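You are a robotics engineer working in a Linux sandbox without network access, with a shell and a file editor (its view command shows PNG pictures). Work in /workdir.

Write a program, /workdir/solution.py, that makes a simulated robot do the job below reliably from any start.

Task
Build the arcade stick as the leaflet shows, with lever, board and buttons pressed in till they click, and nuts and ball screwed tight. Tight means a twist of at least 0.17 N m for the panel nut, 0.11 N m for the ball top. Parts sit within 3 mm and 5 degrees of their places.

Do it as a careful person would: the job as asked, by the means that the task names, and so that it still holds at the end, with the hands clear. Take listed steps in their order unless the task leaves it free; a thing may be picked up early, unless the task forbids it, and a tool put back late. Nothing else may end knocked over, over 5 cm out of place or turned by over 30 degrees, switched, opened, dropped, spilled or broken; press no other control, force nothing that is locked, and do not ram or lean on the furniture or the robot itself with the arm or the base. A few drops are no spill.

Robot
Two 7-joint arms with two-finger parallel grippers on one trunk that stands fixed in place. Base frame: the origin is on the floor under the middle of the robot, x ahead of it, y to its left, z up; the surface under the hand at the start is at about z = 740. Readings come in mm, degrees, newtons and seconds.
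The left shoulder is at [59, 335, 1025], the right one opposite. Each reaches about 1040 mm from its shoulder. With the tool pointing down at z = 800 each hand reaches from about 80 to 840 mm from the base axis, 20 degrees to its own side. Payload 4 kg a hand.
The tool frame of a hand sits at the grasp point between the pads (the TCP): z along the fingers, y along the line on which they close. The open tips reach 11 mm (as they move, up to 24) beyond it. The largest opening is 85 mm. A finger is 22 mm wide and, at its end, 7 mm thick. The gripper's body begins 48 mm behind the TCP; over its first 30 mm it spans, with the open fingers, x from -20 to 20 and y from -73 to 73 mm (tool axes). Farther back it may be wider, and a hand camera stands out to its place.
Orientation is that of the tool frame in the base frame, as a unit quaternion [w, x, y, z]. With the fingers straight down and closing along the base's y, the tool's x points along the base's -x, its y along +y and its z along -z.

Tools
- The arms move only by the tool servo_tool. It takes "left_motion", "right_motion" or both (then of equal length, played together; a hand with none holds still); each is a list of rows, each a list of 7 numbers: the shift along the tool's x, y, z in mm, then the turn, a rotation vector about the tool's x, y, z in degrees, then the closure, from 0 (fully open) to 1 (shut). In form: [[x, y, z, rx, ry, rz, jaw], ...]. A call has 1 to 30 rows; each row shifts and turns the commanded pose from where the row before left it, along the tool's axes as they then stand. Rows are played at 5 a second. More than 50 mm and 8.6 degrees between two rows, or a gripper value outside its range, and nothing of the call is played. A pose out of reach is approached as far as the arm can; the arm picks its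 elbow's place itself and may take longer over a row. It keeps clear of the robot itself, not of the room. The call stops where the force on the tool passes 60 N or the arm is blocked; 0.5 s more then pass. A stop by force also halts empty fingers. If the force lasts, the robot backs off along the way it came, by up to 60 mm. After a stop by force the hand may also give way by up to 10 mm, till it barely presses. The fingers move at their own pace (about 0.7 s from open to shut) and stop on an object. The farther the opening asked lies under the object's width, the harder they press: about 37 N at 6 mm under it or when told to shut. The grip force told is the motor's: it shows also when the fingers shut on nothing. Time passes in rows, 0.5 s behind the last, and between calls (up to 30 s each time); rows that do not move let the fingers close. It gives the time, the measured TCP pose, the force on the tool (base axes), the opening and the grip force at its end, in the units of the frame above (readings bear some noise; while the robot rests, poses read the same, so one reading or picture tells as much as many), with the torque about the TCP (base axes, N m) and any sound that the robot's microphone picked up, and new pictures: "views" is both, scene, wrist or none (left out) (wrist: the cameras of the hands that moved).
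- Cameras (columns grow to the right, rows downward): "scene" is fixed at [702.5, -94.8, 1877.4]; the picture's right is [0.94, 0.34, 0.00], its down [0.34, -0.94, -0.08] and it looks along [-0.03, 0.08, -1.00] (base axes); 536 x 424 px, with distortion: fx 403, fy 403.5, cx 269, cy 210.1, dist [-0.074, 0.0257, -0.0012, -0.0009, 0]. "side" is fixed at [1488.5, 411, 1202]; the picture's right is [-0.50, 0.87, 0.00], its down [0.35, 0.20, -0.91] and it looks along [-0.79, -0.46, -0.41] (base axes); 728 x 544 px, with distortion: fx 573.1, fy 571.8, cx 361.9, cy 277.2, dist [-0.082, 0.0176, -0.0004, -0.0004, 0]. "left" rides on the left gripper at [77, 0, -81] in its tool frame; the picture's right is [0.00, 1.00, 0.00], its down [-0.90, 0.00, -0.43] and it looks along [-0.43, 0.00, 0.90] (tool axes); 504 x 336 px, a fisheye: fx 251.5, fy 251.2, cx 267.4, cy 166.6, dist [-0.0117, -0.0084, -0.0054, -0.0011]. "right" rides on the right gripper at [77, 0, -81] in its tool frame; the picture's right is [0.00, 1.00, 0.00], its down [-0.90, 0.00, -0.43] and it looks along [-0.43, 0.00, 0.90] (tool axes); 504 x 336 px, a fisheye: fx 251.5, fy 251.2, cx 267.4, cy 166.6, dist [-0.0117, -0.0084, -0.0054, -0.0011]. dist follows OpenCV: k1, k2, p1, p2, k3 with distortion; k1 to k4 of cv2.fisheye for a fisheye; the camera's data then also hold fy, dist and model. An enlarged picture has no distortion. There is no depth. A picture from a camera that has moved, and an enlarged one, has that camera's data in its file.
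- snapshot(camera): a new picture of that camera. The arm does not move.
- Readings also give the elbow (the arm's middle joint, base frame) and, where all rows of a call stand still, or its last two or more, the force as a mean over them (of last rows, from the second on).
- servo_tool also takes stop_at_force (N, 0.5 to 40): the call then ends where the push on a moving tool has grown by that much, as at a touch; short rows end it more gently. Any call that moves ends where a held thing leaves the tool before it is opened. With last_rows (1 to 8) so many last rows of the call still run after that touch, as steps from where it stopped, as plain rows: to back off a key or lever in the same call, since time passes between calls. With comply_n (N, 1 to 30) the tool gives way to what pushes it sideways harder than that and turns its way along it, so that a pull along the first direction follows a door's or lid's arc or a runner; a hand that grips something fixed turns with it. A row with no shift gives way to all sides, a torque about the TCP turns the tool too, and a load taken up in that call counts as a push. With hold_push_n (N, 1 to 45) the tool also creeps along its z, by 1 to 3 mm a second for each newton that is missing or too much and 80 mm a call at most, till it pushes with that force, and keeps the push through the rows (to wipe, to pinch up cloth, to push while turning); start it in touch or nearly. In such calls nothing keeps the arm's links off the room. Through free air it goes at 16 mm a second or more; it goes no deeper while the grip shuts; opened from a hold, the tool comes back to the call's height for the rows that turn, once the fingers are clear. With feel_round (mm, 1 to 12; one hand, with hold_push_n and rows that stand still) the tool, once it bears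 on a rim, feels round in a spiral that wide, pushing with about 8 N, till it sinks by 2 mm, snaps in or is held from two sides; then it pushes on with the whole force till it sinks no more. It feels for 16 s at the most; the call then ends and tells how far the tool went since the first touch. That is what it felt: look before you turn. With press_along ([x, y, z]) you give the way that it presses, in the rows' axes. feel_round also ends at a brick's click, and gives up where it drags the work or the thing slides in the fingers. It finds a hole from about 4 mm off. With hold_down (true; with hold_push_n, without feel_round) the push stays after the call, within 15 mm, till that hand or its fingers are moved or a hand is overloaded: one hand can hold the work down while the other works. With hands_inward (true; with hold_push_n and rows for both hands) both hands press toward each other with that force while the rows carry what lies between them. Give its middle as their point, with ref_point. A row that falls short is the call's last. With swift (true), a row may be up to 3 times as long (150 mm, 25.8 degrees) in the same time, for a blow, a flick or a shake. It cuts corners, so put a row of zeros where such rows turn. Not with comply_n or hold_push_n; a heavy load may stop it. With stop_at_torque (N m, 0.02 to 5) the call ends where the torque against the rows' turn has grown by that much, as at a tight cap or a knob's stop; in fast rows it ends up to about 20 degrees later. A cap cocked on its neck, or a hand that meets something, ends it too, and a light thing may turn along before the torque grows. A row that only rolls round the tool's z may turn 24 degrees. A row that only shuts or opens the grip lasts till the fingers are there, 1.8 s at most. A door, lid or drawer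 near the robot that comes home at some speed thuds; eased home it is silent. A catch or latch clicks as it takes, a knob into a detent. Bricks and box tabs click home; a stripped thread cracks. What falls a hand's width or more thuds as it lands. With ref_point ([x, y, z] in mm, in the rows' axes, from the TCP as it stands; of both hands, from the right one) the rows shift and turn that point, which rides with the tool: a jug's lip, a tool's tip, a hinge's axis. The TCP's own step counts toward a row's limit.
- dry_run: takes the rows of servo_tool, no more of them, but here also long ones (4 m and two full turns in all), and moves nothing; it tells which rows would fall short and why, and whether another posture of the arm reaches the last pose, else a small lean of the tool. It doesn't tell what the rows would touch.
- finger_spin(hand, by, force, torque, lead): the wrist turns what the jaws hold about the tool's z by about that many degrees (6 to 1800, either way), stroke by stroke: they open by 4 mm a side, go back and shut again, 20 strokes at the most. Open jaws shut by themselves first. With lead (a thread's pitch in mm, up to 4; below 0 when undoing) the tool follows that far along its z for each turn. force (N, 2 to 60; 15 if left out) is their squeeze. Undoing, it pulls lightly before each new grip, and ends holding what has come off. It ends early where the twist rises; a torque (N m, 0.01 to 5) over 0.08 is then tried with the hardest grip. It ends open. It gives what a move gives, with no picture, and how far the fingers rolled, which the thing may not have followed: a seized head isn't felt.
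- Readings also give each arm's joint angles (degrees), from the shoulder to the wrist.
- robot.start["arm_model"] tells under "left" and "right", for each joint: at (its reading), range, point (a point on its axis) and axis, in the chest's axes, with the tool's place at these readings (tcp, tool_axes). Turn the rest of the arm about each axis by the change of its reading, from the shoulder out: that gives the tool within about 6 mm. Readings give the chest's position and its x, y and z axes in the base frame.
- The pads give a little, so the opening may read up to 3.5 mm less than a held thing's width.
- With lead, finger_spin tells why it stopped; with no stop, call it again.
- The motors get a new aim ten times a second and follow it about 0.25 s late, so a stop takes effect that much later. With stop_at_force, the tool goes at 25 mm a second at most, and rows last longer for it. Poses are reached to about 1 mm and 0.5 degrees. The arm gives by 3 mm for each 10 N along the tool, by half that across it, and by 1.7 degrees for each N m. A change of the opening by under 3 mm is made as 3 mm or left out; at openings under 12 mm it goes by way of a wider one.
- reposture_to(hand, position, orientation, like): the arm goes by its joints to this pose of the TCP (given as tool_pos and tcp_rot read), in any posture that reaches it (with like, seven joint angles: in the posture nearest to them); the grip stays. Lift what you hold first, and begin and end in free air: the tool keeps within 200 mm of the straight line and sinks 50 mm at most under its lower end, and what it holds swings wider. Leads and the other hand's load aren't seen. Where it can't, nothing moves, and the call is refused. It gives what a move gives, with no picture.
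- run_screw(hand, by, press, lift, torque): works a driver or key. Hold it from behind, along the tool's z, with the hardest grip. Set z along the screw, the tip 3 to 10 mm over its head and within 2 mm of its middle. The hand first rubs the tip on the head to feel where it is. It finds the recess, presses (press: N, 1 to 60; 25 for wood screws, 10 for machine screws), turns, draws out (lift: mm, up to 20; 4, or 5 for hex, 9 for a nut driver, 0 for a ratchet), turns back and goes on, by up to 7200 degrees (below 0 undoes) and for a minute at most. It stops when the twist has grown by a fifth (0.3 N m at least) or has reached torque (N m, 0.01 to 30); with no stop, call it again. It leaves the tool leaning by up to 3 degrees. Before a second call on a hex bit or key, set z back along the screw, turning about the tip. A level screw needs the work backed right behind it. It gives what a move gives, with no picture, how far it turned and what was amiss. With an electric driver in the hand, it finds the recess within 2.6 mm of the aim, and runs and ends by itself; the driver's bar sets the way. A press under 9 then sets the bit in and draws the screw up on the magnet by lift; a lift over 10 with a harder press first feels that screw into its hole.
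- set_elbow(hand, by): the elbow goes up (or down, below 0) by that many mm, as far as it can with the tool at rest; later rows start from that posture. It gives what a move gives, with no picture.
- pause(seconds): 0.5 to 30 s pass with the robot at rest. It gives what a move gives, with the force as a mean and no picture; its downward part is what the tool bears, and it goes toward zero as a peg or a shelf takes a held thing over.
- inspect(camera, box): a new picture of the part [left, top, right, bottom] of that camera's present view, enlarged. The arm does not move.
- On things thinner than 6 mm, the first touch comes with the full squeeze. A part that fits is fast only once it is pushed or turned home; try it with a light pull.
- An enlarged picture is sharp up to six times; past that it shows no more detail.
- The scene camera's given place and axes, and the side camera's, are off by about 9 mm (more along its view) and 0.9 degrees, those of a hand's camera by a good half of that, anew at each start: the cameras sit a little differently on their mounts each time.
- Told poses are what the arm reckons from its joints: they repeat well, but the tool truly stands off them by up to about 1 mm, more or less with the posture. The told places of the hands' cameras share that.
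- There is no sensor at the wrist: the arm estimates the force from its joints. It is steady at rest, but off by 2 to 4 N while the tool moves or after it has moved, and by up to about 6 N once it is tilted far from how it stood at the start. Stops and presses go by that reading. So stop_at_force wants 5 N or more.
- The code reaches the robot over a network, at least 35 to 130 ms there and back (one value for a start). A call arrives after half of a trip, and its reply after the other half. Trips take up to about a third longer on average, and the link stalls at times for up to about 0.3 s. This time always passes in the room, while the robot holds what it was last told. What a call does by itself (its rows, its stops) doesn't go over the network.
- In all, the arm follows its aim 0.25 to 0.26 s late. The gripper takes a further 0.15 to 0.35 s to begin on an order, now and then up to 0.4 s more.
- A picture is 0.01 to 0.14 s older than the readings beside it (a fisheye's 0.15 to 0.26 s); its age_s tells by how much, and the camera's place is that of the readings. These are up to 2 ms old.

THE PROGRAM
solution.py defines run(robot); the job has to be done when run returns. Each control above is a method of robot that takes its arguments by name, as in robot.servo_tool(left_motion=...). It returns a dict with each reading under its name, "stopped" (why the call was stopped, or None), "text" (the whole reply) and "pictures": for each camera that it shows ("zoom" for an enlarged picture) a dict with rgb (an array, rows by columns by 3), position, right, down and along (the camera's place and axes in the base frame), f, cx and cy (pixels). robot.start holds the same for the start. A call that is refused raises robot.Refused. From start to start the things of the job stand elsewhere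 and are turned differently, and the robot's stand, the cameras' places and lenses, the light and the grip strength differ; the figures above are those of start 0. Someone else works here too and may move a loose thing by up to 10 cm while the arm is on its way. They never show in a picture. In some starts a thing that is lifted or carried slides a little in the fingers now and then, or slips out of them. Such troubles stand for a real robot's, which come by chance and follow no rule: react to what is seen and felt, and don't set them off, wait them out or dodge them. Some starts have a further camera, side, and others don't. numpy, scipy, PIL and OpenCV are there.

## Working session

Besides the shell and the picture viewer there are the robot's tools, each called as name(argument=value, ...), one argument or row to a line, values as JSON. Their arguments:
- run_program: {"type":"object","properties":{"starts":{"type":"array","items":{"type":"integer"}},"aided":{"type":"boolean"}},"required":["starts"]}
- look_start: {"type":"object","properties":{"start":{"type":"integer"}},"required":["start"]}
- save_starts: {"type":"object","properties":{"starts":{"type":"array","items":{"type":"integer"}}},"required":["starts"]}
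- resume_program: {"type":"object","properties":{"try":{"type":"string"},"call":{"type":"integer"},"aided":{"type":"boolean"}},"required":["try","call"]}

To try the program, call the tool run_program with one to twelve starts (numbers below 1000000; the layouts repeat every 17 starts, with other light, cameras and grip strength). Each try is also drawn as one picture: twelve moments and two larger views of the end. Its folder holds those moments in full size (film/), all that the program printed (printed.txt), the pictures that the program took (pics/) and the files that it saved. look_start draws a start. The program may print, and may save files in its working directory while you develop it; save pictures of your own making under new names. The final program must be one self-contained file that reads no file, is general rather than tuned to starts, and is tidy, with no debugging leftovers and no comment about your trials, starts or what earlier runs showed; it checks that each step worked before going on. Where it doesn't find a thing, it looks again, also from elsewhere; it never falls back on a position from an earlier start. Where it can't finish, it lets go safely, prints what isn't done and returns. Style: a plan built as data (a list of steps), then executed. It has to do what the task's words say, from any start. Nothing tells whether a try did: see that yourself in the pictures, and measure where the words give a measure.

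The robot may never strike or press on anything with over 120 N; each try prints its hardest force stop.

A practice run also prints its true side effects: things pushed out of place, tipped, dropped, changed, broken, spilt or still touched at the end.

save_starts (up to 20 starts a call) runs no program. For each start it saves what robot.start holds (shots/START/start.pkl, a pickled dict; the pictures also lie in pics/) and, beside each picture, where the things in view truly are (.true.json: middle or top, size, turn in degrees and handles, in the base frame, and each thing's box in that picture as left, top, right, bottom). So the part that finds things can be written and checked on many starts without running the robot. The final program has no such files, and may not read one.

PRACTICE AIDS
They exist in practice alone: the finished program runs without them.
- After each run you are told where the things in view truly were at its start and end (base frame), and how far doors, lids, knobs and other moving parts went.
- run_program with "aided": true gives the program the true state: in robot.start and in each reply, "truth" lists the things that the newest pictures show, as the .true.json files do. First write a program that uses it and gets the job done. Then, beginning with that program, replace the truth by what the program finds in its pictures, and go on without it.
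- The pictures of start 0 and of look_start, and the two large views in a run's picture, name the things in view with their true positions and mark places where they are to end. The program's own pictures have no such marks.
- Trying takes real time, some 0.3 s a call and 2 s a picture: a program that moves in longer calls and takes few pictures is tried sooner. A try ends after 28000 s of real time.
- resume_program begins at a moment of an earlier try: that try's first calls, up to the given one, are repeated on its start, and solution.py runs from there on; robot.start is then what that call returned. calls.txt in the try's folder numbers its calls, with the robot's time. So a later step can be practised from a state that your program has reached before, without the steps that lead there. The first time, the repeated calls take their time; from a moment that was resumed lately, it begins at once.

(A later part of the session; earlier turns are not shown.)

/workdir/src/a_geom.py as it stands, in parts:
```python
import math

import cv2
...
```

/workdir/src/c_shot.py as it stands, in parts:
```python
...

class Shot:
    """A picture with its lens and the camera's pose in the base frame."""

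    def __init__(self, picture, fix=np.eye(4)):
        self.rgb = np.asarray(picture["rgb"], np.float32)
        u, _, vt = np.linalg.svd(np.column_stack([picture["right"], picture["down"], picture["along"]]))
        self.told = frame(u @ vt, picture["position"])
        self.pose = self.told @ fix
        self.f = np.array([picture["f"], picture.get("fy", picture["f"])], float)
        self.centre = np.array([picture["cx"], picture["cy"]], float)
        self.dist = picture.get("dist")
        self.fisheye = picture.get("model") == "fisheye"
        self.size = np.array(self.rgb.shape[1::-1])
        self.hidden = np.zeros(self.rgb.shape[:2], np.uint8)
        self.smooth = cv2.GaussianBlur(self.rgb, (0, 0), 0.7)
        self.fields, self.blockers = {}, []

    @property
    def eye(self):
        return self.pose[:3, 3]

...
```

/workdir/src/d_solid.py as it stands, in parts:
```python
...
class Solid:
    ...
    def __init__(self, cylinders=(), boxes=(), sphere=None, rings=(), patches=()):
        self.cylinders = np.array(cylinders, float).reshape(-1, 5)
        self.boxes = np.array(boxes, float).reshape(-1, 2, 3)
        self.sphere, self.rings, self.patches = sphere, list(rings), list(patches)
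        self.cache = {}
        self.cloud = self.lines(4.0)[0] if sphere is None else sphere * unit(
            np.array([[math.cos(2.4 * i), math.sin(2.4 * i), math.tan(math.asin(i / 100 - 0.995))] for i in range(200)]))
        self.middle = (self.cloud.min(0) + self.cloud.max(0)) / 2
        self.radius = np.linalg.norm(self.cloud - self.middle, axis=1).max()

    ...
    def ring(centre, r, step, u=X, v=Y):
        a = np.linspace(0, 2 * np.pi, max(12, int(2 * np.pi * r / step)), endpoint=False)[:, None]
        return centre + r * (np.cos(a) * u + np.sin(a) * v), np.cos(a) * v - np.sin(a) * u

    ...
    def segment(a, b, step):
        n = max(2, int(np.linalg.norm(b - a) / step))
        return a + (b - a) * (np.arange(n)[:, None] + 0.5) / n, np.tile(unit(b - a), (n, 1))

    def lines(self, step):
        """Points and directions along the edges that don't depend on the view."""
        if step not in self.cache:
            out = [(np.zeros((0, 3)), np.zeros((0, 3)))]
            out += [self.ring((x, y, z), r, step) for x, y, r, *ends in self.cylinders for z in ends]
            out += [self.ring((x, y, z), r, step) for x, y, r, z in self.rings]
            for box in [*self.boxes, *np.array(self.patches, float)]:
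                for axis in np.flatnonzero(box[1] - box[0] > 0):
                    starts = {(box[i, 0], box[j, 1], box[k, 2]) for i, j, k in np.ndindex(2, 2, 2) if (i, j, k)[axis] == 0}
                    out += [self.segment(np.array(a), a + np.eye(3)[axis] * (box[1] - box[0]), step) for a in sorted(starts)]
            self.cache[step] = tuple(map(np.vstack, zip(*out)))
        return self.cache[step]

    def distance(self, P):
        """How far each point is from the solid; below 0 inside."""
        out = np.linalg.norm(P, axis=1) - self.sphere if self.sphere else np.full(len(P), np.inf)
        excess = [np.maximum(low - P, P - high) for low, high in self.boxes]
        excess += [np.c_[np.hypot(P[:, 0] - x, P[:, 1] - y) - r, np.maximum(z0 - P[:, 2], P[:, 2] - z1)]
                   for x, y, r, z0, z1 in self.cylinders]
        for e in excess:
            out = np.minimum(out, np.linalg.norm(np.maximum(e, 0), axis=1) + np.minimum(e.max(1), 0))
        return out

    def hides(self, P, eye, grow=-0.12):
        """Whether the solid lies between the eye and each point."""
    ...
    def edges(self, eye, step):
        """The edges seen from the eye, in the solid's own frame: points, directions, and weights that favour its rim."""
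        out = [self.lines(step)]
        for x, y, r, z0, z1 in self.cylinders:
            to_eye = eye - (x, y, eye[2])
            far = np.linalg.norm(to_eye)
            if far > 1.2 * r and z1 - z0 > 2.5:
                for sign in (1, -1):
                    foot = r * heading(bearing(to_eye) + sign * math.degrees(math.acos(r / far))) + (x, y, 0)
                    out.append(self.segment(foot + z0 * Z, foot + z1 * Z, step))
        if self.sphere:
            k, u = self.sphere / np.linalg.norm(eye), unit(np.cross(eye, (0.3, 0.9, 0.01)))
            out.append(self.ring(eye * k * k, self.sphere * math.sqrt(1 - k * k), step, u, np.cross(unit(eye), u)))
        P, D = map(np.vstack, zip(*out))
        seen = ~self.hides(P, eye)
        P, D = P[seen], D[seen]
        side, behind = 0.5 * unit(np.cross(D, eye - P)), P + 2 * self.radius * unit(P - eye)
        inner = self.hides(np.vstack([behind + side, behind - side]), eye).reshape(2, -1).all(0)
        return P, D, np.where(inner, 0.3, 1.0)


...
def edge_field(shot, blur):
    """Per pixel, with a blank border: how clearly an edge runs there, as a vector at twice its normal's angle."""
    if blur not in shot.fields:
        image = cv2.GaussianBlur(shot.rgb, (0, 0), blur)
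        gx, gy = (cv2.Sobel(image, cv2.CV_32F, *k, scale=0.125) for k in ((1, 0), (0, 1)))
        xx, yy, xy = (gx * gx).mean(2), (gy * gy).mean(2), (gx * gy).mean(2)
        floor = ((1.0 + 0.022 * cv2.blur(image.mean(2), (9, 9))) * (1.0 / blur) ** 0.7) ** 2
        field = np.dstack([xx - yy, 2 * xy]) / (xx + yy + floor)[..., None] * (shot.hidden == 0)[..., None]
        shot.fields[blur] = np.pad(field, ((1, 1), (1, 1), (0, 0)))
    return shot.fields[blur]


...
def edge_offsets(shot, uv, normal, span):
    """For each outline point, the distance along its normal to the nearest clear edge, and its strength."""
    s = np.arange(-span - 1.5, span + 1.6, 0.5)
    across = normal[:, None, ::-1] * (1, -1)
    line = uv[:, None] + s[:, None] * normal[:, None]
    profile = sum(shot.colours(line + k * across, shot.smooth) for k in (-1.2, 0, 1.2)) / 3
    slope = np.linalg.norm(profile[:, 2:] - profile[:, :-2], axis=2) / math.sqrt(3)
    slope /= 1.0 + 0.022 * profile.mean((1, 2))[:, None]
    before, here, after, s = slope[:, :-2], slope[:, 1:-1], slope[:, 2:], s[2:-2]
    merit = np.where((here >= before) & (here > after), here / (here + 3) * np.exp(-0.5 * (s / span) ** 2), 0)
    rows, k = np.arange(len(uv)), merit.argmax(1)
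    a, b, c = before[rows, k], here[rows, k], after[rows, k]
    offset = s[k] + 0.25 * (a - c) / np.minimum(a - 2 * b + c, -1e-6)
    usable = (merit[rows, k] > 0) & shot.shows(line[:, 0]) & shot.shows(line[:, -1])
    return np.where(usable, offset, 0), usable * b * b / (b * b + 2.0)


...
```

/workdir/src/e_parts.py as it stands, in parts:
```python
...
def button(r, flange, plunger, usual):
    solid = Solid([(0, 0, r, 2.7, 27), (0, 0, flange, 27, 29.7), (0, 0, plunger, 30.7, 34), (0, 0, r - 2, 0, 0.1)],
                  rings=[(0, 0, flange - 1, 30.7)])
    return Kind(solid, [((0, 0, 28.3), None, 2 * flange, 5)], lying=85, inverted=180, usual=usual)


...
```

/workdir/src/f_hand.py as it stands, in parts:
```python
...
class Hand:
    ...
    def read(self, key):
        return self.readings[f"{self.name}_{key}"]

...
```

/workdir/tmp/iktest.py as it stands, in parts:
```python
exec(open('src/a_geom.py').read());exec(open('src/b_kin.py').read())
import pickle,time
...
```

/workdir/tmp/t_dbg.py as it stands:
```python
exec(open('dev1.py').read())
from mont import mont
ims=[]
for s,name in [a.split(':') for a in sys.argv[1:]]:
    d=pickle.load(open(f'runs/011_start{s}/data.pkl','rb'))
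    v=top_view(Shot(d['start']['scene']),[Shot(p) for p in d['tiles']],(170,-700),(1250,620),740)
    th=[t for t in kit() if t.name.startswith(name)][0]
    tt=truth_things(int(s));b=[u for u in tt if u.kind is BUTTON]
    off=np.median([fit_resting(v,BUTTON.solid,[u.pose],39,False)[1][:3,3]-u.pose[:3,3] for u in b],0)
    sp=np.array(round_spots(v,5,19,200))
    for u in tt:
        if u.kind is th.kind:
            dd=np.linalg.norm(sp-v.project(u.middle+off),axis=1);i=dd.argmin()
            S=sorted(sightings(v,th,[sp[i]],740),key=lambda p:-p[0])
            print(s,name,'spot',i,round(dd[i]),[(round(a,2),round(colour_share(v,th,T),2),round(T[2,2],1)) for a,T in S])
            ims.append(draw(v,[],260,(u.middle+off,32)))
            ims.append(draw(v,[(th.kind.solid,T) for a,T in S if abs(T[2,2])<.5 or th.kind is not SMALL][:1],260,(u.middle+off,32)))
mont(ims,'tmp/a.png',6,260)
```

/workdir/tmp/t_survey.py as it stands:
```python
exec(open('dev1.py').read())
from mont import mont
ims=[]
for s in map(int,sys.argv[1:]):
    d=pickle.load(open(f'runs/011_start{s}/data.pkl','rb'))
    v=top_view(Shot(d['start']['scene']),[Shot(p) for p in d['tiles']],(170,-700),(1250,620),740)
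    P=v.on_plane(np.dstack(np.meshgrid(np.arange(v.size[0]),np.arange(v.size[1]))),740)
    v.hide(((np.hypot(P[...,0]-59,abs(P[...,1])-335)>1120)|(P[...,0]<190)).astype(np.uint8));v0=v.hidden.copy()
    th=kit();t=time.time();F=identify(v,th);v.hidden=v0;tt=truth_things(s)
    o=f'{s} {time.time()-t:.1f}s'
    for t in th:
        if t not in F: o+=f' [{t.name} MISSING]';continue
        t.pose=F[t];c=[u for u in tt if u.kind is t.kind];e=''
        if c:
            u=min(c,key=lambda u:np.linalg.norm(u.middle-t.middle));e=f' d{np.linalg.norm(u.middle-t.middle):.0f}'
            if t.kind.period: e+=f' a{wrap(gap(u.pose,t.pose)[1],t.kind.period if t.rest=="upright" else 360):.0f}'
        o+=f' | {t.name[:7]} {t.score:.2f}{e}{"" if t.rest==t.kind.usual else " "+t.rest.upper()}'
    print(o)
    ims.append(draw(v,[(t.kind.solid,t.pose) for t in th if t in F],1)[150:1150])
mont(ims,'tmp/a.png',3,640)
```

```bash
cd /workdir && python3 - <<'E'
s=open('src/c_shot.py').read()
s=s.replace('''        self.smooth = cv2.GaussianBlur(self.rgb, (0, 0), 0.7)
''','''        self.smooth = cv2.GaussianBlur(self.rgb, (0, 0), 0.7)
        self.tone = cv2.transform(np.log(self.smooth + 30), TONES)
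''').replace('''class Shot:''','''# Brightness and two colour differences; these weigh more, so that shadows count for less than things.
TONES = np.array([[12, 12, 12], [60, -60, 0], [30, 30, -60]], np.float32)


class Shot:''')
open('src/c_shot.py','w').write(s)
s=open('src/d_solid.py').read()
s=s.replace('''        image = cv2.GaussianBlur(shot.rgb, (0, 0), blur)
''','''        image = cv2.GaussianBlur(shot.tone, (0, 0), math.sqrt(blur ** 2 - 0.5))
''').replace('''        xx, yy, xy = (gx * gx).mean(2), (gy * gy).mean(2), (gx * gy).mean(2)
        floor = ((1.0 + 0.022 * cv2.blur(image.mean(2), (9, 9))) * (1.0 / blur) ** 0.7) ** 2
        field = np.dstack([xx - yy, 2 * xy]) / (xx + yy + floor)[..., None] * (shot.hidden == 0)[..., None]
''','''        xx, yy, xy = (cv2.transform(a * b, np.ones((1, 3))) for a, b in ((gx, gx), (gy, gy), (gx, gy)))
        field = np.dstack([xx - yy, 2 * xy]) * ((shot.hidden == 0) / (xx + yy + np.float32(1.2 / blur ** 1.4)))[..., None]
''')
s=s.replace('''line + k * across, shot.smooth)''','line + k * across, shot.tone)').replace('''axis=2) / math.sqrt(3)
    slope /= 1.0 + 0.022 * profile.mean((1, 2))[:, None]
''','''axis=2)
''')
s=s.replace('''        seen = ~self.hides(P, eye)
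        P, D = P[seen], D[seen]
''','''        seen = ~self.hides(P, eye)
        P, D, drawn = P[seen], D[seen], (np.arange(len(P)) < len(self.drawn(step)[0]))[seen]
''').replace("np.where(inner, 0.3, 1.0)","np.where(inner & ~drawn, 0.3, 1.0)").replace("        out = [self.lines(step)]\n","        out = [self.drawn(step), self.lines(step)]\n")
i=s.index('    def lines(');j=s.index('    def distance(')
s=s[:i]+'''    def trace(self, rings, boxes, step):
        out = [(np.zeros((0, 3)), np.zeros((0, 3)))] + [self.ring((x, y, z), r, step) for x, y, r, z in rings]
        for box in np.array(boxes, float):
            for axis in np.flatnonzero(box[1] - box[0] > 0):
                starts = {(box[i, 0], box[j, 1], box[k, 2]) for i, j, k in np.ndindex(2, 2, 2) if (i, j, k)[axis] == 0}
                out += [self.segment(np.array(a), a + np.eye(3)[axis] * (box[1] - box[0]), step) for a in sorted(starts)]
        return tuple(map(np.vstack, zip(*out)))

    @functools.cache
    def lines(self, step):
        """Points and directions along the edges of its cylinders and boxes."""
        return self.trace([(x, y, r, z) for x, y, r, *ends in self.cylinders for z in ends], self.boxes, step)

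    @functools.cache
    def drawn(self, step):
        return self.trace(self.rings, self.patches, step)

'''+s[j:]
s=s.replace("        self.cache = {}\n","")
open('src/d_solid.py','w').write(s)
s=open('src/a_geom.py').read().replace('import math\n','import functools\nimport math\n');open('src/a_geom.py','w').write(s)
s=open('src/e_parts.py').read()
s=s.replace(''', (0, 0, r - 2, 0, 0.1)],
                  rings=[(0, 0, flange - 1, 30.7)])''',''', (0, 0, r - 2, 0, 2.6)])''')
open('src/e_parts.py','w').write(s)
E
python3 tmp/t_survey.py 17 18 19 20 21 22 | sed -E 's/\| (red|gre|blu)[^|]*//g'; python3 tmp/t_dbg.py 17:small 18:small 19:small 21:small 22:small
```

```text
17 11.1s | leaflet 0.79 d9 a2 | case 0.87 d17 a0 | lever 0.83 d14 a0 | board 0.84 d19 a0 | panel 0.97 d19 a1 | sleeve 0.75 d17 | dust co 0.88 d13 | ball 0.98 | nut 0.86 | small b 0.32 d11 | yellow  0.91 d14 | nut 0.83 | small b 0.29 d16 | yellow  0.91 d14 
18 8.1s | leaflet 0.89 d8 a0 | case 0.76 d19 a1 | lever 0.68 d14 a2 | board 0.76 d18 a1 | panel 0.96 d17 a1 | sleeve 0.87 d26 | dust co 0.84 d22 | ball 0.96 | nut 0.81 | small b 0.67 d24 | yellow  0.79 d23 | nut 0.80 | small b 0.40 d20 | yellow  0.78 d22 
19 10.3s | leaflet 0.85 d11 a0 | case 0.72 d7 a0 | lever 0.87 d10 a1 | board 0.83 d11 a0 | panel 0.96 d9 a0 | sleeve 0.91 d7 | dust co 0.90 d8 | ball 0.96 | nut 0.95 | small b 0.56 d5 | yellow  0.90 d7 | nut 0.85 | small b 0.43 d5 | yellow  0.85 d5 
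20 8.4s | leaflet 0.77 d16 a0 | case 0.77 d2 a1 | lever 0.74 d6 a0 | board 0.75 d6 a1 | panel 0.94 d4 a0 | sleeve 0.95 d4 | dust co 0.90 d3 | ball 0.98 | nut 0.91 | small b 0.50 d4 | yellow  0.92 d1 | nut 0.90 | small b 0.40 d5 | yellow  0.91 d1 
21 7.2s | leaflet 0.61 d11 a1 | case 0.67 d12 a0 | lever 0.71 d19 a0 | board 0.78 d18 a0 | panel 0.83 d17 a0 | sleeve 0.88 d12 | dust co 0.89 d13 | ball 0.98 | nut 0.86 | small b 0.59 d13 | yellow  0.90 d11 | nut 0.84 | small b 0.34 d10 | yellow  0.90 d12 
22 12.3s | leaflet 0.71 d41 a2 | case 0.74 d29 a1 | lever 0.70 d27 a1 | board 0.79 d29 a-1 | panel 0.94 d27 a0 | sleeve 0.69 d35 | dust co 0.86 d34 | ball 0.99 | nut 0.86 | small b 0.50 d34 | yellow  0.88 d35 | nut 0.85 | small b 0.42 d33 | yellow  0.86 d31 
17 small spot 50 7 [(0.29, 1.0, np.float64(0.1)), (0.28, 1.0, np.float64(1.0)), (0.28, 1.0, np.float64(-1.0))]
17 small spot 47 5 [(0.32, 1.0, np.float64(0.1)), (0.3, 1.0, np.float64(-1.0)), (0.25, 1.0, np.float64(1.0))]
18 small spot 35 10 [(0.67, 1.0, np.float64(0.1)), (0.46, 1.0, np.float64(-1.0)), (0.41, 1.0, np.float64(1.0))]
18 small spot 41 6 [(0.4, 1.0, np.float64(0.1)), (0.3, 1.0, np.float64(1.0)), (0.27, 1.0, np.float64(-1.0))]
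19 small spot 49 6 [(0.56, 1.0, np.float64(0.1)), (0.39, 1.0, np.float64(-1.0)), (0.31, 1.0, np.float64(1.0))]
19 small spot 58 3 [(0.43, 1.0, np.float64(0.1)), (0.32, 1.0, np.float64(-1.0)), (0.27, 1.0, np.float64(1.0))]
21 small spot 44 8 [(0.34, 1.0, np.float64(0.1)), (0.29, 1.0, np.float64(1.0)), (0.25, 1.0, np.float64(-1.0))]
21 small spot 41 8 [(0.59, 1.0, np.float64(0.1)), (0.42, 1.0, np.float64(-1.0)), (0.36, 1.0, np.float64(1.0))]
22 small spot 41 7 [(0.42, 1.0, np.float64(0.1)), (0.28, 1.0, np.float64(-1.0)), (0.26, 1.0, np.float64(1.0))]
22 small spot 56 3 [(0.5, 1.0, np.float64(0.1)), (0.27, 1.0, np.float64(-1.0)), (0.23, 1.0, np.float64(1.0))]
```

View /workdir/tmp/a.png

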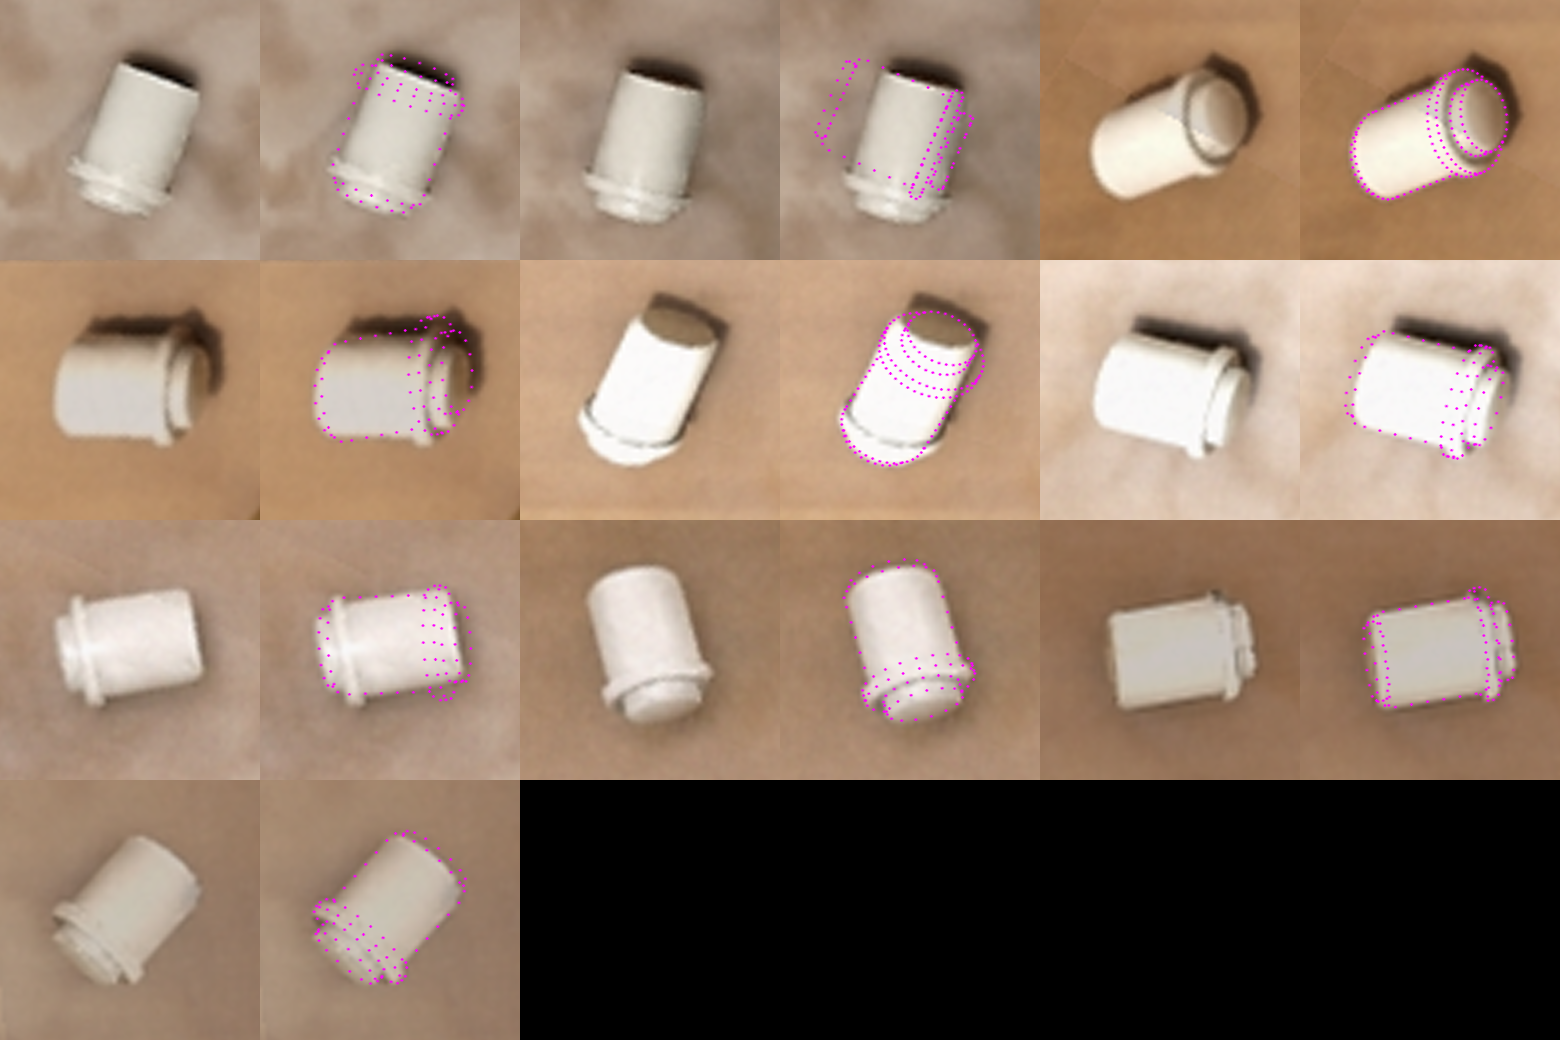

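```bash
cd /workdir && ls -la . src tmp && wc -l src/*.py && cat src/a_geom.py src/b_kin.py
```

```text
.:
total 84
drwxr-xr-x  8 agent agent  4096 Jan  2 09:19 .
drwxr-xr-x 22 root  root   4096 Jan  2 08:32 ..
-rw-r--r--  1 agent agent 25049 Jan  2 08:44 all.txt
-rw-r--r--  1 agent agent  3089 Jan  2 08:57 dev0.py
-rw-r--r--  1 agent agent  2928 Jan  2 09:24 dev1.py
-rw-r--r--  1 agent agent  2083 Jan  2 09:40 devlib.py
-rw-r--r--  1 agent agent   762 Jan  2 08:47 mont.py
drwxr-xr-x  2 agent agent  4096 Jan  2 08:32 pics
drwxr-xr-x 17 agent agent  4096 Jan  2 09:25 runs
drwxr-xr-x 19 agent agent  4096 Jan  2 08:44 shots
-rw-r--r--  1 agent agent  1574 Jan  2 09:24 solution.py
drwxr-xr-x  2 agent agent  4096 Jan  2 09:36 src
drwxr-xr-x  3 agent agent  4096 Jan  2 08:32 start0
drwxr-xr-x  2 agent agent  4096 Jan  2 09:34 tmp

src:
total 64
drwxr-xr-x 2 agent agent  4096 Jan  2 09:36 .
drwxr-xr-x 8 agent agent  4096 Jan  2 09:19 ..
-rw-r--r-- 1 agent agent  2339 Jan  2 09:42 a_geom.py
-rw-r--r-- 1 agent agent  4087 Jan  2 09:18 b_kin.py
-rw-r--r-- 1 agent agent  5950 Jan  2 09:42 c_shot.py
-rw-r--r-- 1 agent agent 11668 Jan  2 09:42 d_solid.py
-rw-r--r-- 1 agent agent  5870 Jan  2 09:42 e_parts.py
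-rw-r--r-- 1 agent agent  8984 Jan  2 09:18 f_hand.py
-rw-r--r-- 1 agent agent  6606 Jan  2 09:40 g_sight.py

tmp:
total 12624
drwxr-xr-x 2 agent agent    4096 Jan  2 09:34 .
drwxr-xr-x 8 agent agent    4096 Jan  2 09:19 ..
-rw-r--r-- 1 agent agent 1161201 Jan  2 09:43 a.png
-rw-r--r-- 1 agent agent 1416999 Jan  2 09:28 b.png
-rw-r--r-- 1 agent agent    1624 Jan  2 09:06 dims.py
-rw-r--r-- 1 agent agent    2354 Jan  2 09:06 dims2.py
-rw-r--r-- 1 agent agent    1870 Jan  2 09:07 dims3.py
-rw-r--r-- 1 agent agent    1652 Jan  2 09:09 dims4.py
-rw-r--r-- 1 agent agent    1074 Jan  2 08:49 easels.pkl
-rw-r--r-- 1 agent agent     278 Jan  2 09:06 fix11.pkl
-rw-r--r-- 1 agent agent    1148 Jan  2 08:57 iktest.py
-rw-r--r-- 1 agent agent 3131725 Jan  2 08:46 leaf.png
-rw-r--r-- 1 agent agent    1148 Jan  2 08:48 leaf.py
-rw-r--r-- 1 agent agent    1507 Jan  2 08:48 leaf2.py
-rw-r--r-- 1 agent agent    1509 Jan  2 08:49 leaf3.py
-rw-r--r-- 1 agent agent     935 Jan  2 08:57 panel.py
-rw-r--r-- 1 agent agent    2588 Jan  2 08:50 reach.py
-rw-r--r-- 1 agent agent 3757077 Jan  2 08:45 scenes0.png
-rw-r--r-- 1 agent agent 3385588 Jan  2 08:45 scenes1.png
-rw-r--r-- 1 agent agent    1068 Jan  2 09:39 t_dbg.py
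-rw-r--r-- 1 agent agent    1162 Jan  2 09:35 t_survey.py
   91 src/a_geom.py
   82 src/b_kin.py
  127 src/c_shot.py
  219 src/d_solid.py
  117 src/e_parts.py
  198 src/f_hand.py
  129 src/g_sight.py
  963 total
import functools
import math

import cv2
import numpy as np
from scipy.optimize import least_squares
from scipy.spatial.transform import Rotation

# ---------------------------------------------------------------- geometry

X, Y, Z = np.eye(3)


def unit(v):
    v = np.asarray(v, float)
    return v / (np.sqrt((v * v).sum(-1, keepdims=True)) + 1e-12)


def wrap(deg, period=360.0):
    return (deg + period / 2) % period - period / 2


def heading(deg):
    return np.array([math.cos(math.radians(deg)), math.sin(math.radians(deg)), 0.0])


def bearing(v):
    return math.degrees(math.atan2(v[1], v[0]))


def rot(vec_deg):
    return cv2.Rodrigues(np.radians(np.asarray(vec_deg, float)))[0]


def rotvec(R):
    return np.degrees(Rotation.from_matrix(R[:3, :3]).as_rotvec())


def frame(R=np.eye(3), p=(0, 0, 0)):
    T = np.eye(4)
    T[:3, :3], T[:3, 3] = R, p
    return T


def flat(x, y, z, yaw):
    return frame(rot(Z * yaw), (x, y, z))


def inverse(T):
    return frame(T[:3, :3].T, -T[:3, :3].T @ T[:3, 3])


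def apply(T, P):
    return np.asarray(P, float) @ T[:3, :3].T + T[:3, 3]


def shifted(T, d):
    return frame(T[:3, :3], T[:3, 3] + d)


def backed(T, mm):
    return shifted(T, -mm * T[:3, 2])


def turned(T, vec_deg, pivot):
    R = rot(vec_deg)
    return frame(R @ T[:3, :3], pivot + R @ (T[:3, 3] - pivot))


def tool_pose(p, yaw, lean=0.0):
    """Fingers down with the camera towards yaw; lean swings the fingers towards the camera's side."""
    x = heading(yaw)
    return frame(np.column_stack([x, np.cross(-Z, x), -Z]) @ rot(Y * lean), p)


def between(A, B, s):
    R = A[:3, :3] @ rot(s * rotvec(A[:3, :3].T @ B[:3, :3]))
    return frame(R, A[:3, 3] + s * (B[:3, 3] - A[:3, 3]))


def gap(A, B):
    return np.linalg.norm(A[:3, 3] - B[:3, 3]), np.linalg.norm(rotvec(A[:3, :3].T @ B[:3, :3]))


def glide(A, B, steps, laps=0):
    """Poses from A to B: a straight line, the shortest swing of the fingers, and a roll with extra laps."""
    axis = np.cross(A[:3, 2], B[:3, 2])
    swing = unit(axis) * math.degrees(math.atan2(np.linalg.norm(axis), A[:3, 2] @ B[:3, 2]))
    roll = rotvec((rot(swing) @ A[:3, :3]).T @ B[:3, :3])[2] + 360 * laps
    return [frame(rot(swing * s) @ A[:3, :3] @ rot(Z * roll * s), A[:3, 3] + s * (B[:3, 3] - A[:3, 3]))
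            for s in np.arange(1, steps + 1) / steps]


# ---------------------------------------------------------------- arm kinematics

WRIST = 309.5
SWIVELS = (0, -25, 25, -55, 55, -90, 90)


class Kinematics:
    """One arm as a chain of axes, from the model that the robot tells at the start."""

    def __init__(self, model, chest):
        self.zero = np.array(model["at"], float)
        self.low, self.high = np.array(model["range"], float).T
        self.points = apply(chest, model["point"])
        self.axes = unit(model["axis"]) @ chest[:3, :3].T
        u, _, vt = np.linalg.svd(np.array(model["tool_axes"], float).T)
        self.home = chest @ frame(u @ vt, model["tcp"])
        self.cross = np.array([np.cross(np.eye(3), a) for a in self.axes])
        self.square = self.cross @ self.cross
        self.shoulder = self.points[1]
        self.senses = np.sign(self.chain(np.zeros(7))[2][0, :, 2])

    def chain(self, Q):
        """Tool poses, joint points and joint axes for a batch of postures."""
        a = np.radians(np.atleast_2d(Q) - self.zero)[..., None, None]
        steps = np.eye(3) + np.sin(a) * self.cross + (1 - np.cos(a)) * self.square
        n = len(a)
        R, p = np.tile(np.eye(3), (n, 1, 1)), np.zeros((n, 3))
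        points, axes = np.empty((n, 7, 3)), np.empty((n, 7, 3))
        for j in range(7):
            points[:, j], axes[:, j] = R @ self.points[j] + p, R @ self.axes[j]
            R = R @ steps[:, j]
            p = points[:, j] - R @ self.points[j]
        T = np.tile(np.eye(4), (n, 1, 1))
        T[:, :3, :3], T[:, :3, 3] = R @ self.home[:3, :3], R @ self.home[:3, 3] + p
        return T, points, axes

    def solve(self, goals, seeds, rounds=25):
        """Damped least squares from each seed; gives the postures and which of them reach their goal."""
        Q = np.array(np.atleast_2d(seeds), float)
        goals = np.broadcast_to(goals, (len(Q), 4, 4))
        miss = np.full(len(Q), np.inf)
        for _ in range(rounds):
            live = np.flatnonzero(miss > 0.2)
            if not len(live):
                break
            T, points, axes = self.chain(Q[live])
            turn = Rotation.from_matrix(goals[live, :3, :3] @ T[:, :3, :3].transpose(0, 2, 1)).as_rotvec()
            error = np.hstack([goals[live, :3, 3] - T[:, :3, 3], 250 * turn])
            miss[live] = np.linalg.norm(error, axis=1)
            J = np.concatenate([np.cross(axes, T[:, None, :3, 3] - points), 250 * axes], 2)
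            damping = (20 + 8 * miss[live])[:, None, None] * np.eye(6)
            step = np.degrees(J @ np.linalg.solve(J.transpose(0, 2, 1) @ J + damping, error[..., None]))[..., 0]
            Q[live] += step / np.maximum(1, np.abs(step).max(1, keepdims=True) / 25)
            Q[live, 3] = np.maximum(Q[live, 3], 3)
        return Q, miss < 1.0

    def slack(self, Q):
        """Degrees left to the nearest joint limit."""
        return np.minimum(Q - self.low, self.high - Q).min(-1)

    def span(self, goals):
        """Distance from the shoulder to the wrist."""
        return np.linalg.norm(goals[..., :3, 3] - WRIST * goals[..., :3, 2] - self.shoulder, axis=-1)

    def postures(self, goals):
        """For each goal, postures with the elbow swung to several sides: (goal's index, posture) arrays."""
        index = np.repeat(np.arange(len(goals)), len(SWIVELS))
        goals = goals[index]
        Q = np.tile([0.0, 50, 0, 70, 0, 60, 0], (len(index), 1))
        Q[:, 2] = np.resize(SWIVELS, len(Q))
        Q[:, 4] = -0.7 * Q[:, 2]
        have = self.chain(Q)[1][:, 5] - self.shoulder
        want = goals[:, :3, 3] - WRIST * goals[:, :3, 2] - self.shoulder
        Q[:, 0] = self.senses[0] * np.degrees(np.arctan2(want[:, 1], want[:, 0]) - np.arctan2(have[:, 1], have[:, 0]))
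        rest = self.chain(Q)[0][:, :3, :3].transpose(0, 2, 1) @ goals[:, :3, :3]
        Q[:, 6] = self.senses[6] * np.degrees(np.arctan2(rest[:, 1, 0] - rest[:, 0, 1], rest[:, 0, 0] + rest[:, 1, 1]))
        Q, reached = self.solve(goals, Q, 35)
        Q = wrap(Q)
        keep = reached & (self.slack(Q) > 6) & (Q[:, 1] > -25)
        return index[keep], Q[keep]
```

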